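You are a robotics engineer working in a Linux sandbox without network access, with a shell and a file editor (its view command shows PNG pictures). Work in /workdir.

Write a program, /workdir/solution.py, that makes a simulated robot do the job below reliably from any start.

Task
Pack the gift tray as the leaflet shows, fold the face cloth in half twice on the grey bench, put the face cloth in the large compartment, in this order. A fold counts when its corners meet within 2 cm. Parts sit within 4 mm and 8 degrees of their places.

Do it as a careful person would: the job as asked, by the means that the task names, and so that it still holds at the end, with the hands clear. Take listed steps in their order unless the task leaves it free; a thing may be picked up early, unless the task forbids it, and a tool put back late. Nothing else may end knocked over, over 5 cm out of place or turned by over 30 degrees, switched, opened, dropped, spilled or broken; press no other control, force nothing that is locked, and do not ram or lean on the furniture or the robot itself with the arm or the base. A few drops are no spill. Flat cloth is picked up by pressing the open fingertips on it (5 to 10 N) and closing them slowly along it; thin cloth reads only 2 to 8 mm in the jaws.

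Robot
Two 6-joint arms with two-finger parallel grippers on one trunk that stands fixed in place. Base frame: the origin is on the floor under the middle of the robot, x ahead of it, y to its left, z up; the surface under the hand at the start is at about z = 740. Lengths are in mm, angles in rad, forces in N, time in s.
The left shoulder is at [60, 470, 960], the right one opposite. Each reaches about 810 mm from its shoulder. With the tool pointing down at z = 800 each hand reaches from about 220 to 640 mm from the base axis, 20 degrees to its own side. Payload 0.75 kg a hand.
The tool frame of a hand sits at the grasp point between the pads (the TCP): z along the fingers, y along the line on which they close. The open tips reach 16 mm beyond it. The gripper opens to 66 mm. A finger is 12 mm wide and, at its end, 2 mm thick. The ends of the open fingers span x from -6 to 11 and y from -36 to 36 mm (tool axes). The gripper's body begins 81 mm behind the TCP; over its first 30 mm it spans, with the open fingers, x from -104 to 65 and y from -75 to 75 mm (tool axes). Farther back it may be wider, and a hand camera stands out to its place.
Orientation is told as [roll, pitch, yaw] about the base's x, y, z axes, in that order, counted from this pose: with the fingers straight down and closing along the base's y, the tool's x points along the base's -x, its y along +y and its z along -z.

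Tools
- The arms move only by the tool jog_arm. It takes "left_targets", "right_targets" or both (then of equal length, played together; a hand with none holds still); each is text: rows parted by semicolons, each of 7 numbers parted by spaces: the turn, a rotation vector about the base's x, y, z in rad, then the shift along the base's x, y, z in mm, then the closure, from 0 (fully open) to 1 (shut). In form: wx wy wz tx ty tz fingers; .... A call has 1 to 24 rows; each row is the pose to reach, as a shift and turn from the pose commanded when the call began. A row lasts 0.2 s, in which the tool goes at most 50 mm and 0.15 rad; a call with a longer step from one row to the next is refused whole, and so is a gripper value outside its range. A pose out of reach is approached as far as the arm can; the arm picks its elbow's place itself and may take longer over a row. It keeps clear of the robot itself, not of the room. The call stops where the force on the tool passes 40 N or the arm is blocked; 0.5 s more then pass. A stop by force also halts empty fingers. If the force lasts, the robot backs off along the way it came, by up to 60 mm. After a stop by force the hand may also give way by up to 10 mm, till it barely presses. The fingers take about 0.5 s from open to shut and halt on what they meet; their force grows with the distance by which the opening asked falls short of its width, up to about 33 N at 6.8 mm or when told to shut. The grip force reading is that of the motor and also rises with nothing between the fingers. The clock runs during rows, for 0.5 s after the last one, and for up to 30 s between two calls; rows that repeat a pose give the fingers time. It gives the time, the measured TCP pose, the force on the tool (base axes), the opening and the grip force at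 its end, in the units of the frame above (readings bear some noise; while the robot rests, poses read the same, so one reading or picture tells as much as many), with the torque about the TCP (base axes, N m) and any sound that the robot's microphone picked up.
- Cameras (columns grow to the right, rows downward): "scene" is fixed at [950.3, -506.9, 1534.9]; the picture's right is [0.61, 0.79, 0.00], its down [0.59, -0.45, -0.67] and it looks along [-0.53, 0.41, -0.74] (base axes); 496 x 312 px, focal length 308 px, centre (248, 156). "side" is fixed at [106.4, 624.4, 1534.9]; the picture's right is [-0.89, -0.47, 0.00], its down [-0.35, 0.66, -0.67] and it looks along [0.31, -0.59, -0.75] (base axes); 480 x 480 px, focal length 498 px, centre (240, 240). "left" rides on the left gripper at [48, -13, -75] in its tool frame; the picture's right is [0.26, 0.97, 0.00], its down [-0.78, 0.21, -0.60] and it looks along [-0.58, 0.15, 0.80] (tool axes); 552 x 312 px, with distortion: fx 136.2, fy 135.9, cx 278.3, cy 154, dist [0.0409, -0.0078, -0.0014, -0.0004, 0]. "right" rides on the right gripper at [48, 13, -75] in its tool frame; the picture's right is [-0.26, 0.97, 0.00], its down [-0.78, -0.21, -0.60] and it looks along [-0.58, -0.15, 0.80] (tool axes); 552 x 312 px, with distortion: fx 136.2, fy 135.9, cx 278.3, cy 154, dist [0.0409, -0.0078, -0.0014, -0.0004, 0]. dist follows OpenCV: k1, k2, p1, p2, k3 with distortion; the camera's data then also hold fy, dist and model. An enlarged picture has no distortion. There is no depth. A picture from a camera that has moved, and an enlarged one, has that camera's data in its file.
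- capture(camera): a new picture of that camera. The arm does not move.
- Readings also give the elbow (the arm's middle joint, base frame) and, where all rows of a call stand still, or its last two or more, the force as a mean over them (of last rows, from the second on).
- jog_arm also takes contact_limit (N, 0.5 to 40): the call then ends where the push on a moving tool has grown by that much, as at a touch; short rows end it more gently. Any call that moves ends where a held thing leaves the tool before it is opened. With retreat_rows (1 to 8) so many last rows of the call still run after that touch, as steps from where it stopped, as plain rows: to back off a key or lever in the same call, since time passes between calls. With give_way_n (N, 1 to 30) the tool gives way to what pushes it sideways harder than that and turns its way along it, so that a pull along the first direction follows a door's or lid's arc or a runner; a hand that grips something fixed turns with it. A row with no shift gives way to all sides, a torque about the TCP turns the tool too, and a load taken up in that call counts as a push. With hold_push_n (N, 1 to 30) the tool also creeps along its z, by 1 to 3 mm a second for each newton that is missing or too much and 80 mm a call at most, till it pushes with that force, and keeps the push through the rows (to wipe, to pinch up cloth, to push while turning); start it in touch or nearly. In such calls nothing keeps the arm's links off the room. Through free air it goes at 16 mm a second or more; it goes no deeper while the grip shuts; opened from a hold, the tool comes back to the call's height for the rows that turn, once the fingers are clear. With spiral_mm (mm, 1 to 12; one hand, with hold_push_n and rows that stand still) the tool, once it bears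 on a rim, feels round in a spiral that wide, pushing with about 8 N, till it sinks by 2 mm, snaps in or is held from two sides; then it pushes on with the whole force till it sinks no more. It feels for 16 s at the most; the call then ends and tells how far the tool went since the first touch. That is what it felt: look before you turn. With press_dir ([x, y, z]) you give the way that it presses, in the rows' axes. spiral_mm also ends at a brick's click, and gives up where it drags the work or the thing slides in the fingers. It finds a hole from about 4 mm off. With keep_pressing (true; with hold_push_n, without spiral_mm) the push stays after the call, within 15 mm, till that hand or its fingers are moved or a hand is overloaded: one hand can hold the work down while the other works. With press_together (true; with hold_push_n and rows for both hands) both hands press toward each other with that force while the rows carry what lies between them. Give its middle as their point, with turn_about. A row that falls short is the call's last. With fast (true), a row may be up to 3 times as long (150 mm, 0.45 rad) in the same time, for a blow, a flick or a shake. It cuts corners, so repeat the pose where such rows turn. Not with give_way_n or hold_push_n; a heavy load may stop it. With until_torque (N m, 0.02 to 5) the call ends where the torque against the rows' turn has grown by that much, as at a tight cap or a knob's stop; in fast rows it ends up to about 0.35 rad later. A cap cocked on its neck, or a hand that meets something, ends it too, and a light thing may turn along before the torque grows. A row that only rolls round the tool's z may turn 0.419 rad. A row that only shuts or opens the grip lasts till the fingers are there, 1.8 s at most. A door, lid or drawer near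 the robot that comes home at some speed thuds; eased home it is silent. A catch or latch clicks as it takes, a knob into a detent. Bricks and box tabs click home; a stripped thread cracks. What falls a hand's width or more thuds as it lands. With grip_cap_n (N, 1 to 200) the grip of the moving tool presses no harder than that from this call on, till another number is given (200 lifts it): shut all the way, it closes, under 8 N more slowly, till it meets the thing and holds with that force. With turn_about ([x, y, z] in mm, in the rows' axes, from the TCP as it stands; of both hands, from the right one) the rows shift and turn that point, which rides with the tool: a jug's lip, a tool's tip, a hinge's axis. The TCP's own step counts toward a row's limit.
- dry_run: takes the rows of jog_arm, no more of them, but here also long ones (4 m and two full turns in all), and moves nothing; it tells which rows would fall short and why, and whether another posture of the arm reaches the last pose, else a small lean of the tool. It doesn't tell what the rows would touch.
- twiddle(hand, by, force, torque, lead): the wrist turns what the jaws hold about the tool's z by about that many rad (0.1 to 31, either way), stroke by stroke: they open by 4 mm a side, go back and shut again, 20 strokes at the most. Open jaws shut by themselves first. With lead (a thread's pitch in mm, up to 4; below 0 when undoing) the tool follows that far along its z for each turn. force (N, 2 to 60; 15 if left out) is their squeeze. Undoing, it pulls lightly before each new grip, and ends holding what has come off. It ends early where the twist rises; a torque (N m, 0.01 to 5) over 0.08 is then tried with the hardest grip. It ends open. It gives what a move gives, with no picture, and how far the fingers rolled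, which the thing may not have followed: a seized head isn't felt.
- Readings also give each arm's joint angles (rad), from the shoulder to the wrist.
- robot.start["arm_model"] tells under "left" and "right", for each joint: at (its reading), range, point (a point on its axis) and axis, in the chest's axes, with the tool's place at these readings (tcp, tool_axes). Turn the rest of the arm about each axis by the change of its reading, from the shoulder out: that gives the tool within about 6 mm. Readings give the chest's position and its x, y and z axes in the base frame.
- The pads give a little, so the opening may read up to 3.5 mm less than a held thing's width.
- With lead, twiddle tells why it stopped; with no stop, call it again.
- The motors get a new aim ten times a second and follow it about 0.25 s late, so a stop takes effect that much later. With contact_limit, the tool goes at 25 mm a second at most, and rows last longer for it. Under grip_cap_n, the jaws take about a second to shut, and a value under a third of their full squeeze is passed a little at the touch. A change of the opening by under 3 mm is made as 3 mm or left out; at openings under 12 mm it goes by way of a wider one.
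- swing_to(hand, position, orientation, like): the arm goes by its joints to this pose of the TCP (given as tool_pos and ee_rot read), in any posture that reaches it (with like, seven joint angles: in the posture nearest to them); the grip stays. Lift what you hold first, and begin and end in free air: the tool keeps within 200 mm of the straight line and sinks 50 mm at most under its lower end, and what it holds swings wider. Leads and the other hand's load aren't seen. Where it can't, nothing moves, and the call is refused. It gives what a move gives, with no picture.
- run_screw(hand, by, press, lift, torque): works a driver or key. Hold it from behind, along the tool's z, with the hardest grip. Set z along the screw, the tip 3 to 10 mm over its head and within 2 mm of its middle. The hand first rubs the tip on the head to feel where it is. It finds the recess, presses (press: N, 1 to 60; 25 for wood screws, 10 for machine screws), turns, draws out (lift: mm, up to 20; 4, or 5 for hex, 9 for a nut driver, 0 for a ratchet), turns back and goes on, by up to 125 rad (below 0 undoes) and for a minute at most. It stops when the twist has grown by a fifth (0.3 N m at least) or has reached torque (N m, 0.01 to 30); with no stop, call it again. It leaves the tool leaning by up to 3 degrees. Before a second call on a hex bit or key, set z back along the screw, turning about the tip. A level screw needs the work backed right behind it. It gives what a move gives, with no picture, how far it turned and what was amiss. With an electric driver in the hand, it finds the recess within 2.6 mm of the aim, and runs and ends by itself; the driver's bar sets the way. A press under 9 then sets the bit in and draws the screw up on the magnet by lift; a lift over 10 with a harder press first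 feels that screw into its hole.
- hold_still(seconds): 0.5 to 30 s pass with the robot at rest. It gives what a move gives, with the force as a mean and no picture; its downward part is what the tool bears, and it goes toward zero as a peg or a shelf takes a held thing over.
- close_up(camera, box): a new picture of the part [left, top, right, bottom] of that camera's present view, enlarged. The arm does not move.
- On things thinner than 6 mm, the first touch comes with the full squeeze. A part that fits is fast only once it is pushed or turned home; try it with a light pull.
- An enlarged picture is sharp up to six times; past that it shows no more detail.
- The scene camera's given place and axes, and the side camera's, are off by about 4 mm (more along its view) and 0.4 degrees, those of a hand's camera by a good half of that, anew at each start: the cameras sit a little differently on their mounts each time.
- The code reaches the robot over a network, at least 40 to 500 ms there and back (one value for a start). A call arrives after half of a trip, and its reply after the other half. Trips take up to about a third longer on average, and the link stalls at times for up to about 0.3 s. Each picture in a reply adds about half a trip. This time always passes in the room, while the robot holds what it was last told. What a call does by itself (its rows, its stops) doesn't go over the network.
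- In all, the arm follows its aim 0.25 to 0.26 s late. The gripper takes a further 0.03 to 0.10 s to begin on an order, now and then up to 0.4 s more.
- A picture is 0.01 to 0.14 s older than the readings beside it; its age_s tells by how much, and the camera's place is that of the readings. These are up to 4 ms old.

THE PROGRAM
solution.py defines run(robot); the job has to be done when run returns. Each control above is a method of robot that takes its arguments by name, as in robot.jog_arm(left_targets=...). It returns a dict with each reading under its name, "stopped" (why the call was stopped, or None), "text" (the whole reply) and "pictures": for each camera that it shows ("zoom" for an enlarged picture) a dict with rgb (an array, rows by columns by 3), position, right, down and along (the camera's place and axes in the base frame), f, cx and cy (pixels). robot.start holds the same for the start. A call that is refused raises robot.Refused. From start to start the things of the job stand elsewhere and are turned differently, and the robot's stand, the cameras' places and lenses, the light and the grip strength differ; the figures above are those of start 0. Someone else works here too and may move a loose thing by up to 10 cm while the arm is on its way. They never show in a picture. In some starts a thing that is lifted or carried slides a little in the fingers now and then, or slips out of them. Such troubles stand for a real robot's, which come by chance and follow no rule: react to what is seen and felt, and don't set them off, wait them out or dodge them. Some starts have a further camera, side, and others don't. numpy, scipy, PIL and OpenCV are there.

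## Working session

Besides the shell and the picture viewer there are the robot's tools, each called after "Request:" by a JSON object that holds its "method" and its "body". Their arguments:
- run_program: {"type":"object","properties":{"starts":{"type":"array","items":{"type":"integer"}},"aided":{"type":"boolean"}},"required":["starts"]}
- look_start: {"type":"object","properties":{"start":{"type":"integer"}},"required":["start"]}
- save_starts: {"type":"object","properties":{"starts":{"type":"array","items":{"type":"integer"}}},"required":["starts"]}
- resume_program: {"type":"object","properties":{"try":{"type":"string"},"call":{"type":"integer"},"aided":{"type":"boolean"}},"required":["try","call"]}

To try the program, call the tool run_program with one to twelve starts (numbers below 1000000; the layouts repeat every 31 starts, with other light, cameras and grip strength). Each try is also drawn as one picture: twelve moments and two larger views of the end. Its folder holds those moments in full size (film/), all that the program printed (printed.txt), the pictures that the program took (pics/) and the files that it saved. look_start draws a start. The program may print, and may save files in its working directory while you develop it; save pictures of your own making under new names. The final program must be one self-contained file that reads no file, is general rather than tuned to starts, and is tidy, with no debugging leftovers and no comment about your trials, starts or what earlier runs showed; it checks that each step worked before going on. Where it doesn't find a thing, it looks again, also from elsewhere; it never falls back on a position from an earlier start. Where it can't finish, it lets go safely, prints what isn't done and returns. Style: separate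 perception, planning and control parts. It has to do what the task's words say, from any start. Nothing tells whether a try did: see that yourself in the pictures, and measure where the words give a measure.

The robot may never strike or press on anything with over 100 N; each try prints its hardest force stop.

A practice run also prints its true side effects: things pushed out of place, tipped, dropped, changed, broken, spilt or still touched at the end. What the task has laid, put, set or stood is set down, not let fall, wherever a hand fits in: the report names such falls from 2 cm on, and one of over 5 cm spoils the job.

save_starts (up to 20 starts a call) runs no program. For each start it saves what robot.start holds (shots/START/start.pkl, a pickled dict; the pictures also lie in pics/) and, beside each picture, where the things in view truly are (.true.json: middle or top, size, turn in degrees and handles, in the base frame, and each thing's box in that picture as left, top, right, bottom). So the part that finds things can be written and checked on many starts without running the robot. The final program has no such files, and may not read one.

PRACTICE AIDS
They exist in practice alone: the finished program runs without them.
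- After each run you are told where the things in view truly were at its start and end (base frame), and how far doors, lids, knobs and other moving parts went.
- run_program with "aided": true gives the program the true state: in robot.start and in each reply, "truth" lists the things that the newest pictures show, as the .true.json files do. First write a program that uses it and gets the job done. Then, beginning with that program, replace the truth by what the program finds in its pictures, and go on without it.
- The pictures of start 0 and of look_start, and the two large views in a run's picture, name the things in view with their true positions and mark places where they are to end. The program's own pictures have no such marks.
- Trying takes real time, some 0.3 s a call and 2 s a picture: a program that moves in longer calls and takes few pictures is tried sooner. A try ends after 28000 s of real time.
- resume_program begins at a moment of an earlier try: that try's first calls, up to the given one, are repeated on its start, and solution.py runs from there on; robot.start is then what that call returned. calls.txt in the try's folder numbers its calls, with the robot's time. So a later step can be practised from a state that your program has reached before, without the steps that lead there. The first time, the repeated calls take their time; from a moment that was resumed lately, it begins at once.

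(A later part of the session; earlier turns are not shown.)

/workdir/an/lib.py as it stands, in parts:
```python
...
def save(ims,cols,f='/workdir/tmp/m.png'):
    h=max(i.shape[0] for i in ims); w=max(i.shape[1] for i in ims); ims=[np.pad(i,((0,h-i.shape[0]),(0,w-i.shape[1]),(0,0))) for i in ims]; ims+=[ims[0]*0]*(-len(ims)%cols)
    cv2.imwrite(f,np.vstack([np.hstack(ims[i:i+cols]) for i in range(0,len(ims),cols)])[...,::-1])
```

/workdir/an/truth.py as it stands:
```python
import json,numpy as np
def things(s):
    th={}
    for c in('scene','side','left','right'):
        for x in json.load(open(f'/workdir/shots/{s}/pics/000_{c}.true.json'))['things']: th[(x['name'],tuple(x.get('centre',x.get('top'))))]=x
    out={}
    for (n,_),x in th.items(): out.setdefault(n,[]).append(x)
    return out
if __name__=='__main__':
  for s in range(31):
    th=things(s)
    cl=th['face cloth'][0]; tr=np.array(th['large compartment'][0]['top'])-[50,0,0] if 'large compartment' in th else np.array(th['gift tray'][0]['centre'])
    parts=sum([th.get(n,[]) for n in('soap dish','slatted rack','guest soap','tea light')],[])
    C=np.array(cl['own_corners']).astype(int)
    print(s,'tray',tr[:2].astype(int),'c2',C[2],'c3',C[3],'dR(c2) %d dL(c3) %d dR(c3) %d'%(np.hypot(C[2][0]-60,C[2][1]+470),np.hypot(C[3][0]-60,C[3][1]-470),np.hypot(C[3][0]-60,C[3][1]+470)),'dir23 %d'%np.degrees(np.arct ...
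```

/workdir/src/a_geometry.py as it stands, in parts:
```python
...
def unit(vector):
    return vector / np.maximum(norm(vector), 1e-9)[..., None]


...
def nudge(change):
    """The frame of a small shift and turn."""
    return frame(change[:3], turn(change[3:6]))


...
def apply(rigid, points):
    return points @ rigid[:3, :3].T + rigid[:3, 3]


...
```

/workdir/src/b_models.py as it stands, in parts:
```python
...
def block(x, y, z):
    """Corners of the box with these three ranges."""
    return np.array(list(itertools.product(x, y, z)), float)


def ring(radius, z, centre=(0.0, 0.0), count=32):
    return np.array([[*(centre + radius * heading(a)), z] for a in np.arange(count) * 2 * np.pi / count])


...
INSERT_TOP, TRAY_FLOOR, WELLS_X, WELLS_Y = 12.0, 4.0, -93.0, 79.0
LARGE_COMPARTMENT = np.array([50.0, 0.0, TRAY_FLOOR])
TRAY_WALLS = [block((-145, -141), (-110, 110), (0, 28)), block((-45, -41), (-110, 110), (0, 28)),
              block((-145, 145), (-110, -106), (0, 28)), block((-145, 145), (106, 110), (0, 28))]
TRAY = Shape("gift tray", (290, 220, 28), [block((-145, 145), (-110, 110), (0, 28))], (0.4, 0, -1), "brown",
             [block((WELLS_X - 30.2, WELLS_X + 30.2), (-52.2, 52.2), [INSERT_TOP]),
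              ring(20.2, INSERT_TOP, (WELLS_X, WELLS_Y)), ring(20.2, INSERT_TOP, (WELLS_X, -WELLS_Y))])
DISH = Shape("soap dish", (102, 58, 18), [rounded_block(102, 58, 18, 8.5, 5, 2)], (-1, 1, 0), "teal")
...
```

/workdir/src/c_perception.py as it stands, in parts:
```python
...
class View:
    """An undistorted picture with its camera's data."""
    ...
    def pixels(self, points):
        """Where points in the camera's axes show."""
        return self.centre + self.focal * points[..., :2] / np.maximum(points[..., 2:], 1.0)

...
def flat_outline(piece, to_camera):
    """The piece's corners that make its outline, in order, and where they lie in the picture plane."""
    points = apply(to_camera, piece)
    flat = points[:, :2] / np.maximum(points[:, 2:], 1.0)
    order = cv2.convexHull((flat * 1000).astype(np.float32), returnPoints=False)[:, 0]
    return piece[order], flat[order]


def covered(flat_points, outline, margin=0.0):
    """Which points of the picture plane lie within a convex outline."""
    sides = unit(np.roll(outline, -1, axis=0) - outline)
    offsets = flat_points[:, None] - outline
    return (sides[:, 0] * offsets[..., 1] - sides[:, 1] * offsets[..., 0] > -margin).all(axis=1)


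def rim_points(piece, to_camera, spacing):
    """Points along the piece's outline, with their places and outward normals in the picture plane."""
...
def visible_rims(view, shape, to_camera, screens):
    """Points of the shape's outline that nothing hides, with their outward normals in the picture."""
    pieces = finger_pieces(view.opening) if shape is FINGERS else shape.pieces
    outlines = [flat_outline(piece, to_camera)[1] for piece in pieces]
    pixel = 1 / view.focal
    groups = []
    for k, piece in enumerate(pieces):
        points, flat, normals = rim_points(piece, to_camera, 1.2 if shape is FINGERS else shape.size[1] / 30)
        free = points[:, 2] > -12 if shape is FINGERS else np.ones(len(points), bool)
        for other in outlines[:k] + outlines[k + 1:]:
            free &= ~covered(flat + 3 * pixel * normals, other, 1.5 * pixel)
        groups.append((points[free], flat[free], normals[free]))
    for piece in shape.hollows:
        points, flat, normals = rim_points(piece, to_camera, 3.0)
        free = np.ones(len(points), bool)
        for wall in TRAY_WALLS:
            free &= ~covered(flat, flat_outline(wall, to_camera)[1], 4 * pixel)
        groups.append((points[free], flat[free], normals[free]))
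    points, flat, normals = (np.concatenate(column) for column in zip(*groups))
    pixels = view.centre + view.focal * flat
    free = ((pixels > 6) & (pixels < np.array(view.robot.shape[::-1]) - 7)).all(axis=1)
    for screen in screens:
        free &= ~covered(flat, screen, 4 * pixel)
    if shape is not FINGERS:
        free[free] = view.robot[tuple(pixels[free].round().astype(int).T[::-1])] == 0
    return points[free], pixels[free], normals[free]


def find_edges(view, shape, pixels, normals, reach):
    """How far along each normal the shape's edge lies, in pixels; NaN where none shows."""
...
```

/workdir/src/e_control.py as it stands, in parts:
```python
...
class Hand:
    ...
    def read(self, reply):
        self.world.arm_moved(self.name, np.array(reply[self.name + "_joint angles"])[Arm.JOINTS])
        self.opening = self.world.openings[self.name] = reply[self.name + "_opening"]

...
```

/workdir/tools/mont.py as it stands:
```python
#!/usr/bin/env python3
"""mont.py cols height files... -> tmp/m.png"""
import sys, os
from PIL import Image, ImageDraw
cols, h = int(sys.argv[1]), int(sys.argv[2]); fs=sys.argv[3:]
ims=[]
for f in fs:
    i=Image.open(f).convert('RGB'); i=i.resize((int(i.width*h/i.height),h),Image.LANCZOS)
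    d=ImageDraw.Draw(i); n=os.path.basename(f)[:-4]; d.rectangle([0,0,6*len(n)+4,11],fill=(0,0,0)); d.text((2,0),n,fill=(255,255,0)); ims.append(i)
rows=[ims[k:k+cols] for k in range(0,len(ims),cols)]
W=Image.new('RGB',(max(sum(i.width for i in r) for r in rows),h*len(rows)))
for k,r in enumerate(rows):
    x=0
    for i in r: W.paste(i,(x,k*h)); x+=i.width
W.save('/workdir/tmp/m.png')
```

View /workdir/tmp/m.png

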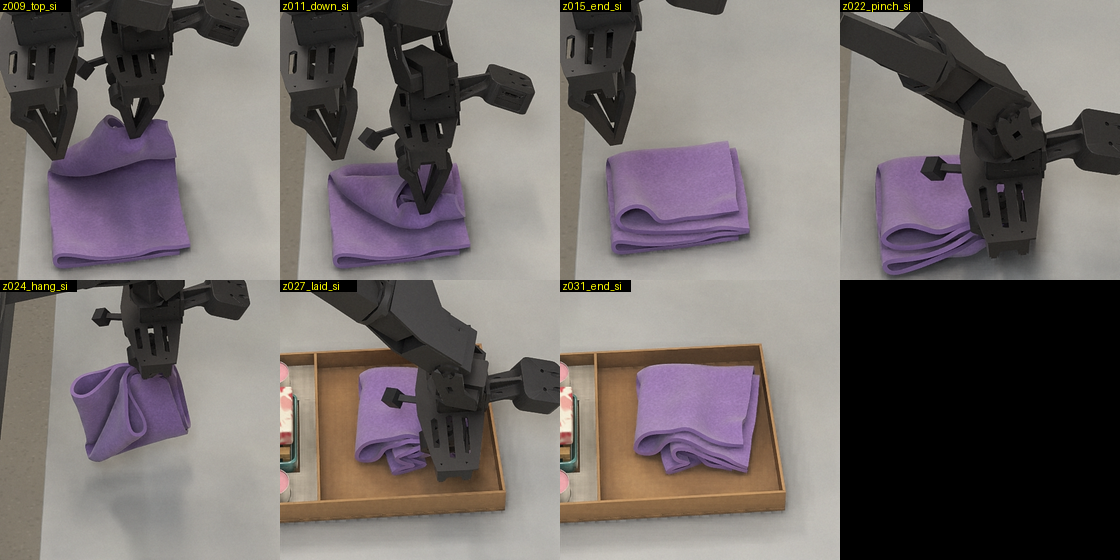

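```bash
cd /workdir; grep -v "^   fit" runs/010_start15/out.txt | sed -n 1,70p | cut -c1-110; sed -n 73,94p runs/010_start15/out.txt | cut -c1-170
```

```text
take left soap dish 2 [-0.08  1.05  2.72  0.01  0.    0.01]
  down [-0.7   1.45 -7.99 -0.   -0.    0.  ]
  shut [ 0.91 -2.16  3.16  0.    0.   -0.01] 58.4
relay [290.67 -84.   740.  ] [-1.23  0.48  1.47  0.   -0.    0.  ]
take right soap dish 1 [ 1.37 -0.12  3.61  0.   -0.    0.01]
  down [ 0.74 -0.31  0.4   0.    0.    0.  ]
  shut [0.94 0.53 0.84 0.   0.   0.  ] 57.3
  hover [ -2.03  -4.8  -31.47  -0.01  -0.    -0.04]
  hover [-0.46  0.6   0.32  0.01  0.01  0.01]
  hover [-0.66 -0.3  -0.56 -0.   -0.   -0.  ]
  in [-2.88  0.16 -5.25  0.   -0.02 -0.01]
STOP 59 stopped in row 4 (right hand): it sank and bears again, or is held from two sides; the commanded pose 
  spiral [ 3.78 -3.12 -0.27  0.03 -0.01 -0.01]
seated True [ 0.55 -0.43  2.65] [-1.7   3.17 -0.91]
take left slatted rack 2 [ 1.15  0.46  2.2  -0.    0.01 -0.  ]
  down [-0.66  0.56 -0.85  0.01 -0.01  0.  ]
  shut [-0.47  0.78  0.35  0.   -0.01 -0.  ] 47.2
relay [287.57 -56.   740.  ] [-3.81  0.24  0.25 -0.01 -0.01  0.  ]
take right slatted rack 1 [-1.39  0.14 -0.01  0.   -0.    0.  ]
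  down [ 0.61  0.18 -0.49  0.   -0.   -0.  ]
  shut [ 1.41  0.38  0.92 -0.   -0.   -0.  ] 47.2
  hover [-10.22  -1.89 -22.3   -0.01  -0.02  -0.01]
  hover [ 0.95  1.05  1.52 -0.    0.01  0.01]
  hover [-0.57  0.56  0.64  0.    0.   -0.01]
  in [-2.25 -1.9  -3.03  0.   -0.02 -0.01]
seated True [ 0.23 -1.29  8.21] [-2.61  1.37 -0.24]
take left guest soap 1 [ 1.27 -0.06  1.69  0.    0.   -0.  ]
  down [-0.16  0.08  0.17 -0.    0.    0.  ]
  shut [-0.01 -0.08  0.92 -0.    0.    0.  ] 43.0
  hold not seen
relay [288.12 -56.   740.  ] [ 0.01  0.58  0.5   0.   -0.01  0.01]
take right guest soap 2 [-0.47 -1.62  2.2   0.01 -0.   -0.01]
  down [-2.48 -0.25 -3.92 -0.   -0.01 -0.01]
  shut [3.39 0.35 3.12 0.   0.01 0.  ] 43.0
  hover [ -6.41  -4.07 -15.12  -0.02  -0.01  -0.02]
  hover [ 4.66  5.52  2.5  -0.01  0.03  0.01]
  hover [ 0.04 -0.11 -0.81 -0.01 -0.01 -0.  ]
  in [-2.83 -0.02 -2.84  0.01 -0.01 -0.  ]
seated True [-0.23 -0.62  2.63] [ 1.36  0.21 -0.47]
take left tea light 2 [ 1.07 -1.18  3.8  -0.    0.01 -0.  ]
  down [-1.79 -0.07 -5.9   0.   -0.01  0.01]
  shut [-0.87  1.28 -0.74 -0.   -0.   -0.01] 36.5
relay [287.39 -56.   740.  ] [-1.95  0.21  0.18  0.   -0.01  0.  ]
take right tea light 2 [ 0.56 -0.48  3.5   0.01 -0.    0.01]
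  down [-0.44  2.4  -1.81 -0.    0.01 -0.  ]
  shut [-0.39 -2.97 -0.63 -0.01 -0.01 -0.01] 36.3
  hover [ -4.93  -3.01 -36.46   0.     0.    -0.03]
  hover [-1.09  0.85  0.32 -0.   -0.01 -0.  ]
  hover [ 0.22  0.62  0.11  0.    0.   -0.01]
  in [-0.65  0.44 -0.59 -0.   -0.01  0.  ]
seated True [-0.72  0.02  2.97] [ 0.61 -1.26 -0.09]
take left tea light 1 [-0.15 -1.7   2.1   0.01  0.   -0.01]
  down [ 1.21 -0.01  2.17 -0.    0.01  0.  ]
  shut [ 1.42  0.24  2.61 -0.01  0.01  0.01] 36.5
relay [287.47 -56.   740.  ] [ 0.14  0.79  0.95  0.   -0.    0.01]
take right tea light 2 [ 1.63 -1.05  0.17 -0.   -0.    0.  ]
  down [-1.22 -0.04  0.53  0.    0.   -0.01]
  shut [-1.23  0.87  1.93  0.    0.   -0.01] 36.5
  hover [ -5.06  -3.21 -29.48  -0.01  -0.01  -0.03]
  hover [-3.7   0.04 -2.57  0.   -0.01 -0.01]
  hover [-2.34 -1.56 -0.88 -0.   -0.01  0.  ]
  hover [ 0.68  0.45  0.99 -0.    0.   -0.01]
  in [-0.07 -1.32 -1.85 -0.   -0.01 -0.  ]
seated True [ 2.02 -0.31  4.49] [ 1.27 -0.99  0.31]
left [-0.05  0.32 -0.36 -0.62  1.99  2.23] [0.55 0.43 1.23]
right [-0.18  0.51 -0.88 -0.12  1.95  0.17] [-0.27  2.05  2.97]
real 343 sim 291
relay [288.12 -56.   740.  ] [ 0.01  0.58  0.5   0.   -0.01  0.01]
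   fit n121 left [' soap'] q=[0.91] surprise 1 err [-4.2 -0.1 -0. ]
   fit n124 right [' soap'] q=[0.94] surprise 0 err [-3.7  0.3 -0. ]
   fit n127 right [' soap'] q=[0.95] surprise 2 err [-4.2 -0.  -0. ]
   fit n130 right [' soap'] q=[0.92] surprise 1 err [-4.2 -0.  -0. ]
take right guest soap 2 [-0.47 -1.62  2.2   0.01 -0.   -0.01]
  down [-2.48 -0.25 -3.92 -0.   -0.01 -0.01]
  shut [3.39 0.35 3.12 0.   0.01 0.  ] 43.0
   fit n135 right [' soap'] q=[0.8] surprise 0 err [-6.1 -0.7 -0.2]
   fit n137 right [' soap'] q=[0.89] surprise 0 err [-5.  -0.2  0.3]
   fit n137 right [' soap', ' tray'] q=[0.88 0.81] surprise 1 err [-3.7  0.1  1.1] err [-0.1 -1.2 -0.1]
  hover [ -6.41  -4.07 -15.12  -0.02  -0.01  -0.02]
   fit n141 right [' soap'] q=[0.58] surprise 13 err [-3.1  0.4 -1.6]
   fit n141 right [' soap', ' tray'] q=[0.64 0.74] surprise 14 err [-0.6  0.3 -0.6] err [-0.3 -1.9 -0.1]
  hover [ 4.66  5.52  2.5  -0.01  0.03  0.01]
   fit n144 right [' soap'] q=[0.77] surprise 2 err [-1.  -0.1  1.6]
   fit n144 right [' soap', ' tray'] q=[0.77 0.76] surprise 2 err [-0.4 -0.4  1.8] err [-0.3 -1.6 -0.1]
  hover [ 0.04 -0.11 -0.81 -0.01 -0.01 -0.  ]
  in [-2.83 -0.02 -2.84  0.01 -0.01 -0.  ]
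   fit n148 right [' soap', ' tray'] q=[0.97 0.62] surprise 2 err [-2.4 -0.6  1.6] err [-1.3 -1.5 -0.1]
seated True [-0.23 -0.62  2.63] [ 1.36  0.21 -0.47]
   fit n153 left ['light'] q=[0.96] surprise 0 err [-6.5  1.4 -0. ]
```

```bash
cd /workdir; grep -B1 seated runs/010_start15/out.txt | grep fit | cut -c1-60; ls runs/010_start15/f062* runs/010_start15/f10[0-9]* runs/010_start15/f148* runs/010_start15/f14[14]*
```

```text
   fit n62 right [' dish', ' tray'] q=[0.92 0.86] surprise 2
   fit n103 right [' rack', ' tray'] q=[0.68 0.58] surprise 
   fit n148 right [' soap', ' tray'] q=[0.97 0.62] surprise 
   fit n192 right ['light', ' tray'] q=[0.99 0.78] surprise 
   fit n236 right ['light', ' tray'] q=[0.93 0.5 ] surprise 
runs/010_start15/f062_020.jpg
runs/010_start15/f103_036.jpg
runs/010_start15/f108_037.jpg
runs/010_start15/f141_050.jpg
runs/010_start15/f141_051.jpg
runs/010_start15/f144_052.jpg
runs/010_start15/f144_053.jpg
runs/010_start15/f148_054.jpg
```

```bash
cd /workdir/runs/010_start15; python3 ../../tools/mont.py 2 440 f062_020.jpg f103_036.jpg f144_053.jpg f148_054.jpg
```

```text
(no output)
```

View /workdir/tmp/m.png

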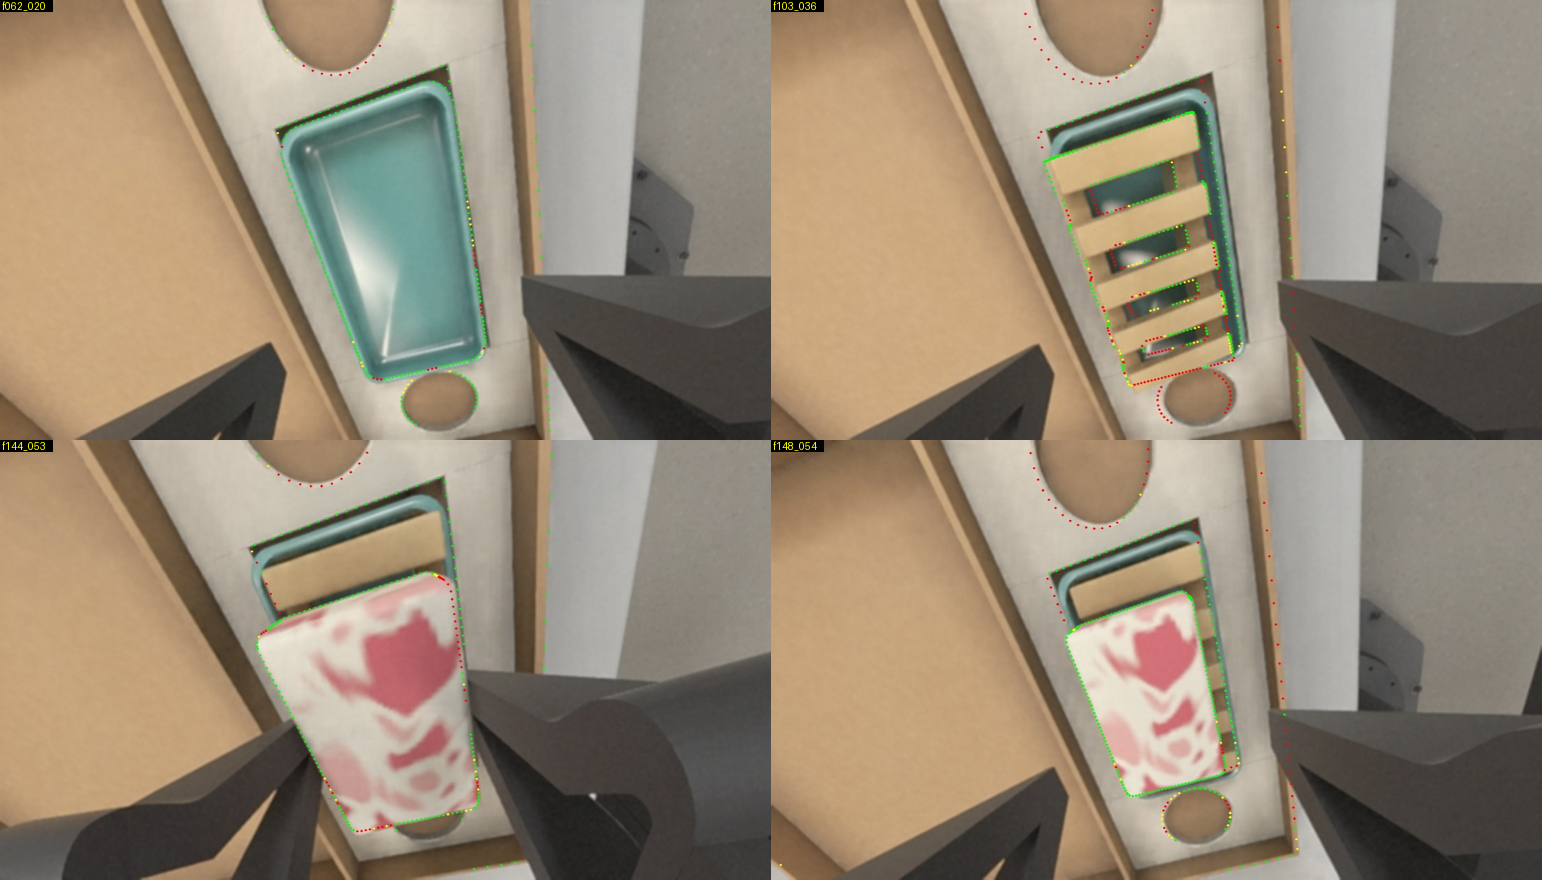

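```bash
cd /workdir; ls runs/010_start15/pics | head -8; python3 - <<'E'
p='src/b_models.py'; s=open(p).read()
s=s.replace('''TRAY_WALLS = [block((-145, -141), (-110, 110), (0, 28)), block((-45, -41), (-110, 110), (0, 28)),
              block((-145, 145), (-110, -106), (0, 28)), block((-145, 145), (106, 110), (0, 28))]
''','''INSERT_WINDOW = [block((-141, -45), (-106, 106), [z]) for z in (INSERT_TOP, 28)]
''')
open(p,'w').write(s)
p='src/c_perception.py'; s=open(p).read()
s=s.replace('''    for piece in shape.hollows:
        points, flat, normals = rim_points(piece, to_camera, 3.0)
        free = np.ones(len(points), bool)
        for wall in TRAY_WALLS:
            free &= ~covered(flat, flat_outline(wall, to_camera)[1], 4 * pixel)
        groups.append((points[free], flat[free], normals[free]))
''','''    if shape is TRAY:
        floor, brim = INSERT_WINDOW
        for piece, window, sign in [(floor, brim, -1), (brim, floor, -1)] + [(cut, brim, 1) for cut in shape.hollows]:
            points, flat, normals = rim_points(piece, to_camera, 3.0 if sign > 0 else 5.0)
            free = covered(flat, flat_outline(window, to_camera)[1], -3 * pixel)
            groups.append((points[free], flat[free], sign * normals[free]))
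''')
s=s.replace('''    return piece[order], flat[order]
''','''    return piece[order], flat[order]
''')
open(p,'w').write(s)
E
cat > an/dims3.py <<'E'
from lib import *
from PIL import Image
def load(run,n):
    f=glob.glob(f'/workdir/runs/{run}/pics/{n:03d}_*.png')[0]; j=json.load(open(f[:-4]+'.json')); j['rgb']=np.array(Image.open(f).convert('RGB')); return j
def setdims(d):
    global INSERT_WINDOW
    wx,cx,cy,wy,r,zi,zt,x0,x1,y1=d
    TRAY.hollows=[block((wx-cx,wx+cx),(-cy,cy),[zi]),ring(r,zi,(wx,wy),64),ring(r,zi,(wx,-wy),64)]
    INSERT_WINDOW=[block((x0,x1),(-y1,y1),[z]) for z in(zi,zt)]
d0=np.array([-93,30.2,52.2,79,20.2,12,28,-141,-45,106.])
data=[]
for run in('010_start15','010_start4'):
    F=pickle.load(open(f'/workdir/runs/{run}/fits.pkl','rb')); seen=set()
    for n,cam,f,c,ths,edges,q in F[::-1]:
        names=[t[0] for t in ths]
        if 'gift tray' in names and n not in seen and (len(names)==1 or names[0]=='soap dish'):
            seen.add(n); v=View(cam,load(run,n)); T=ths[-1][1]
            scr=[flat_outline(np.vstack(DISH.pieces),ths[0][1])[1]] if len(names)>1 else []
            data.append([v,T,scr,run,n])
print([(x[3],x[4]) for x in data])
d=d0.copy()
def classify(P,d):
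    wx,cx,cy,wy,r,zi,zt,x0,x1,y1=d
    J=np.zeros((len(P),3,len(d)))
    for i,(x,y,z) in enumerate(P):
        if abs(x)>144.9 or abs(y)>109.9: continue
        J[i,2,5 if abs(z-zi)<.01 else 6]=1
        if abs(x-x0)<.01: J[i,0,7]=1
        elif abs(x-x1)<.01: J[i,0,8]=1
        elif abs(abs(y)-y1)<.01: J[i,1,9]=np.sign(y)
        elif abs(y)>cy+.1: J[i,0,0]=1; J[i,1,3]=np.sign(y); J[i,:2,4]=unit(np.array([x-wx,y-np.sign(y)*wy]))
        elif abs(abs(y)-cy)<.01: J[i,1,2]=np.sign(y)
        else: J[i,0,0]=1; J[i,0,1]=np.sign(x-wx)
    return J
for reach in(8,6,4,3,3):
    setdims(d); E=[]
    for v,T,scr,*_ in data:
        P,u,nn=visible_rims(v,TRAY,T,scr); o=find_edges(v,TRAY,u,nn,reach); k=~np.isnan(o); E.append((P[k],u[k],nn[k],o[k],classify(P[k],d),k.mean()))
    def res(x):
        return np.concatenate([((v.pixels(apply(T@nudge(x[10+6*i:16+6*i]*[1,1,1,.01,.01,.01]),P+J@x[:10]))-u)*nn).sum(1)-o for i,((v,T,*_),(P,u,nn,o,J,_)) in enumerate(zip(data,E))]+[x[:10]*.3])
    r=least_squares(res,np.zeros(10+6*len(data)),loss='cauchy',f_scale=max(.6,reach/5))
    d=d+r.x[:10]
    for i,x in enumerate(data): x[1]=x[1]@nudge(r.x[10+6*i:16+6*i]*[1,1,1,.01,.01,.01])
    print(d,np.median(abs(r.fun)),(abs(r.fun)<1).mean(),[round(e[5],2) for e in E])
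ims=[]; setdims(d)
for v,T,scr,*_ in data[:1]+data[3:6]:
    im=v.rgb.astype(np.uint8).copy(); P,u,nn=visible_rims(v,TRAY,T,scr); o=find_edges(v,TRAY,u,nn,2.5)
    for a,b in zip(u,o): cv2.circle(im,(int(a[0]*8),int(a[1]*8)),9,(0,255,0) if abs(b)<1 else (255,255,0) if abs(b)<1.5 else (255,0,0),-1,cv2.LINE_AA,3)
    ims.append(im)
save(ims,2)
E
cd an; python3 dims3.py
```

```text
000_left.json
000_left.png
000_right.json
000_right.png
000_scene.json
000_scene.png
000_side.json
000_side.pngTraceback (most recent call last):
  File "/workdir/an/dims3.py", line 17, in <module>
    seen.add(n); v=View(cam,load(run,n)); T=ths[-1][1]
                            ~~~~^^^^^^^
  File "/workdir/an/dims3.py", line 4, in load
    f=glob.glob(f'/workdir/runs/{run}/pics/{n:03d}_*.png')[0]; j=json.load(open(f[:-4]+'.json')); j['rgb']=np.array(Image.open(f).convert('RGB')); return j
      ~~~~~~~~~~~~~~~~~~~~~~~~~~~~~~~~~~~~~~~~~~~~~~~~~~~~^^^
IndexError: list index out of range
```

```bash
cd /workdir; ls runs/010_start15/pics | sed -n '9,16p;100,104p'; ls runs/010_start15/pics | wc -l; grep -c close_up runs/010_start15/calls.txt; cat runs/010_start15/pics/$(ls runs/010_start15/pics | sed -n 9p) | head -c 600
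```

```text
001_zoom.json
001_zoom.png
002_zoom.json
002_zoom.png
005_zoom.json
005_zoom.png
008_zoom.json
008_zoom.png
146_zoom.png
149_zoom.json
149_zoom.png
152_zoom.json
152_zoom.png
178
85
{"position": [330.1, 236.9, 1091.1], "right": [-0.2562, 0.9666, 0.0071], "down": [0.7804, 0.2026, 0.5916], "along": [0.5704, 0.1571, -0.8062], "f": 352.9, "cx": 285.8, "cy": 161.7, "age_s": 0.032}
```

```bash
cd /workdir/an; python3 - <<'E'
s=open('dims3.py').read()
s=s.replace("""    f=glob.glob(f'/workdir/runs/{run}/pics/{n:03d}_*.png')[0]; j""","""    ns=[x[0] for x in pickle.load(open(f'/workdir/runs/{run}/log.pkl','rb')) if x[1]=='close_up']
    f=sorted(glob.glob(f'/workdir/runs/{run}/pics/*_zoom.png'))[ns.index(n)]; j""")
open('dims3.py','w').write(s)
E
python3 dims3.py
```

```text
[('010_start15', 62), ('010_start15', 57), ('010_start15', 54), ('010_start15', 51), ('010_start15', 11), ('010_start15', 9), ('010_start4', 60), ('010_start4', 56), ('010_start4', 52), ('010_start4', 11), ('010_start4', 9)]
[ -92.65   31.04   53.23   81.2    20.46    9.95   28.   -141.99  -43.08  109.53] 0.19105933343880596 0.9468390804597702 [np.float64(1.0), np.float64(1.0), np.float64(1.0), np.float64(1.0), np.float64(0.96), np.float64(0.99), np.float64(1.0), np.float64(1.0), np.float64(1.0), np.float64(1.0), np.float64(1.0)]
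[ -92.55   31.21   53.51   81.94   20.79    8.87   29.12 -141.99  -43.08  109.53] 0.23421240250113196 0.9229685298262095 [np.float64(1.0), np.float64(1.0), np.float64(1.0), np.float64(1.0), np.float64(0.95), np.float64(0.99), np.float64(1.0), np.float64(1.0), np.float64(1.0), np.float64(1.0), np.float64(1.0)]
[ -92.5    31.15   53.46   81.86   20.79    9.14   31.03 -141.99  -43.08  109.53] 0.2347716025678113 0.8996733551096594 [np.float64(1.0), np.float64(1.0), np.float64(1.0), np.float64(1.0), np.float64(0.96), np.float64(0.98), np.float64(1.0), np.float64(1.0), np.float64(1.0), np.float64(1.0), np.float64(1.0)]
[ -92.51   31.01   53.27   81.56   20.69    9.84   33.39 -141.99  -43.08  109.53] 0.2245259596280425 0.8971482000935016 [np.float64(1.0), np.float64(0.99), np.float64(1.0), np.float64(1.0), np.float64(0.95), np.float64(0.98), np.float64(1.0), np.float64(1.0), np.float64(1.0), np.float64(1.0), np.float64(1.0)]
[ -92.51   31.01   53.31   81.64   20.73    9.66   35.33 -141.99  -43.08  109.53] 0.22702788848486105 0.9033018867924528 [np.float64(1.0), np.float64(1.0), np.float64(1.0), np.float64(1.0), np.float64(0.96), np.float64(0.98), np.float64(1.0), np.float64(1.0), np.float64(1.0), np.float64(1.0), np.float64(1.0)]
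```

View /workdir/tmp/m.png

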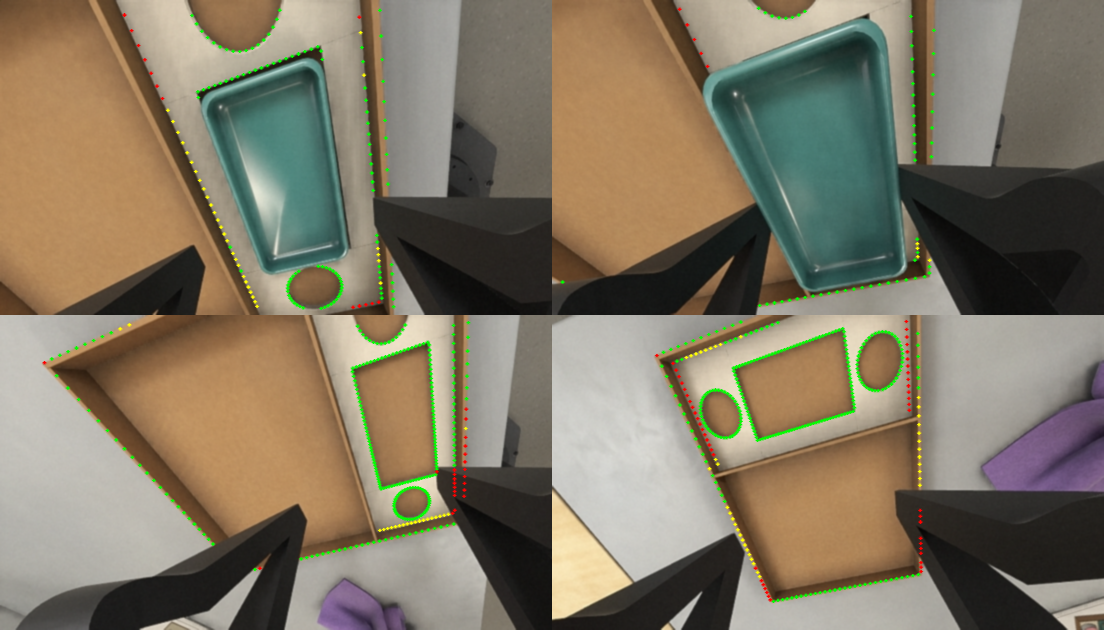

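```bash
cd /workdir/an; sed -i 's/    INSERT_WINDOW=\[block/    INSERT_WINDOW[:]=[block/; /global INSERT_WINDOW/d; s/,\[round(e\[5\],2) for e in E\])/)/; /^print(\[(x/d' dims3.py; python3 dims3.py
```

```text
[ -92.65   31.04   53.23   81.2    20.46    9.95   28.   -141.99  -43.08  109.53] 0.19105933343880596 0.9468390804597702
[ -92.6    31.08   53.28   81.28   20.48    9.81   28.   -141.99  -42.97  109.6 ] 0.17877216828872572 0.954524361948956
[ -92.58   31.06   53.23   81.22   20.45    9.9    28.   -141.94  -42.99  109.51] 0.170468415836653 0.9576547231270358
[ -92.61   30.98   53.11   81.02   20.4    10.2    28.   -141.84  -43.13  109.22] 0.16040163881471967 0.952491849091756
[ -92.61   30.97   53.11   81.     20.4    10.23   28.   -141.83  -43.15  109.18] 0.16424844619184287 0.9514925373134329
```

```bash
cd /workdir/an; python3 - <<'E'
s=open('dims3.py').read()
s=s.replace("x0,x1,y1=d","x0,x1,y1,ox,oy,ox2=d").replace("-45,106.])","-43,109.,145,110,145])").replace("[-93,30.2,52.2,79,20.2,12,28,-141","[-92.5,31,53,81,20.4,10.2,28,-142")
s=s.replace("    INSERT_WINDOW[:]","    TRAY.pieces=[block((-ox,ox2),(-oy,oy),(0,zt))]\n    INSERT_WINDOW[:]")
s=s.replace("        if abs(x)>144.9 or abs(y)>109.9: continue\n","""        if abs(x+ox)<.01 or abs(x-ox2)<.01 or abs(abs(y)-oy)<.01:
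            J[i,0,10]=-(abs(x+ox)<.01).astype(float); J[i,0,12]=abs(x-ox2)<.01; J[i,1,11]=np.sign(y)*(abs(abs(y)-oy)<.01); J[i,2,6]=z/zt; continue
""")
s=s.replace("10+6*","13+6*").replace("16+6*","19+6*").replace("x[:10]*.3","x[:13]*[5,50,50,.3,.3,.3,.3,.3,.3,.3,.3,.3,.3]").replace("x[:10]","x[:13]")
open('dims3.py','w').write(s)
E
python3 dims3.py; python3 -c "
import json; print([x for x in json.load(open('/workdir/shots/0/pics/000_scene.true.json'))['things'] if x['name'] in('gift tray','large compartment')])"
```

```text
[ -92.5    30.99   53.     80.92   20.39   10.07   28.13 -141.68  -42.98  109.12  144.77  109.52  146.83] 0.1867887389499381 0.9621072088724584
[ -92.5    30.98   53.01   80.91   20.38    9.91   28.29 -141.64  -42.95  109.04  144.69  109.19  147.21] 0.15853908946135226 0.9625346901017576
[ -92.5    30.97   53.01   80.89   20.36    9.65   28.55 -141.65  -42.99  108.96  144.55  108.77  147.04] 0.13088751795353537 0.9727482678983834
[ -92.5    30.96   53.02   80.87   20.35    9.59   28.61 -141.64  -43.05  108.91  144.5   108.61  146.95] 0.11868884145806463 0.9898100972672533
[ -92.5    30.95   53.02   80.87   20.35    9.59   28.61 -141.64  -43.06  108.92  144.49  108.6   147.02] 0.12152905508460983 0.9893518518518518
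[{'name': 'large compartment', 'top': [527.0, -352.0, 744.0], 'size': [212.0, 182.0], 'yaw': -90.0}, {'name': 'gift tray', 'centre': [477.0, -352.0, 754.0], 'size': [220.0, 290.0, 28.0], 'yaw': -90.0, 'tilt': 0, 'foot_top_z': [740.0, 768.0], 'box': [135, 166, 253, 282]}]
```

```bash
cd /workdir/an; sed -i 's/\[-92.5,31,53,81,20.4,10.2,28,-142,-43,109.,145,110,145\]/[-93.5,30.5,52.2,79.7,20,14,28,-142,-45,107.,145,110,145]/; s/\[5,50,50,.3,.3,.3,.3,.3,.3,.3,.3,.3,.3\]/[.1,.1,.1,.1,.1,.1,50,50,.1,50,50,50,50]/' dims3.py; python3 dims3.py; sed -i 's/\[.1,.1,.1,.1,.1,.1,50,50,.1,50,50,50,50\]/[.1,.1,.1,.1,.1,.1,50,.1,.1,.1,50,50,50]/' dims3.py; python3 dims3.py | tail -n 1
```

```text
[ -93.27   30.41   52.12   79.52   20.02   11.54   28.   -141.47  -44.56  107.01  145.    108.56  145.  ] 0.1783549985415497 0.9451395572666025
[ -93.22   30.41   52.13   79.54   20.04   11.55   28.   -141.46  -44.51  107.01  145.    108.56  145.  ] 0.1696917469826024 0.951818611242324
[ -93.23   30.4    52.1    79.51   20.03   11.48   28.   -141.46  -44.53  107.02  145.    108.56  145.  ] 0.16022070321867998 0.9573863636363636
[ -93.22   30.4    52.13   79.52   20.02   11.44   28.   -141.46  -44.52  107.02  145.    108.56  144.99] 0.13958106033072248 0.954954954954955
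[ -93.21   30.41   52.16   79.56   20.02   11.43   28.   -141.46  -44.49  107.02  145.    108.55  145.  ] 0.1475554264868188 0.9629805410536307
[ -93.3    30.84   52.93   80.71   20.31    8.55   28.   -142.36  -43.96  108.97  145.    108.15  145.  ] 0.11910287252260296 0.9865304226660474
```

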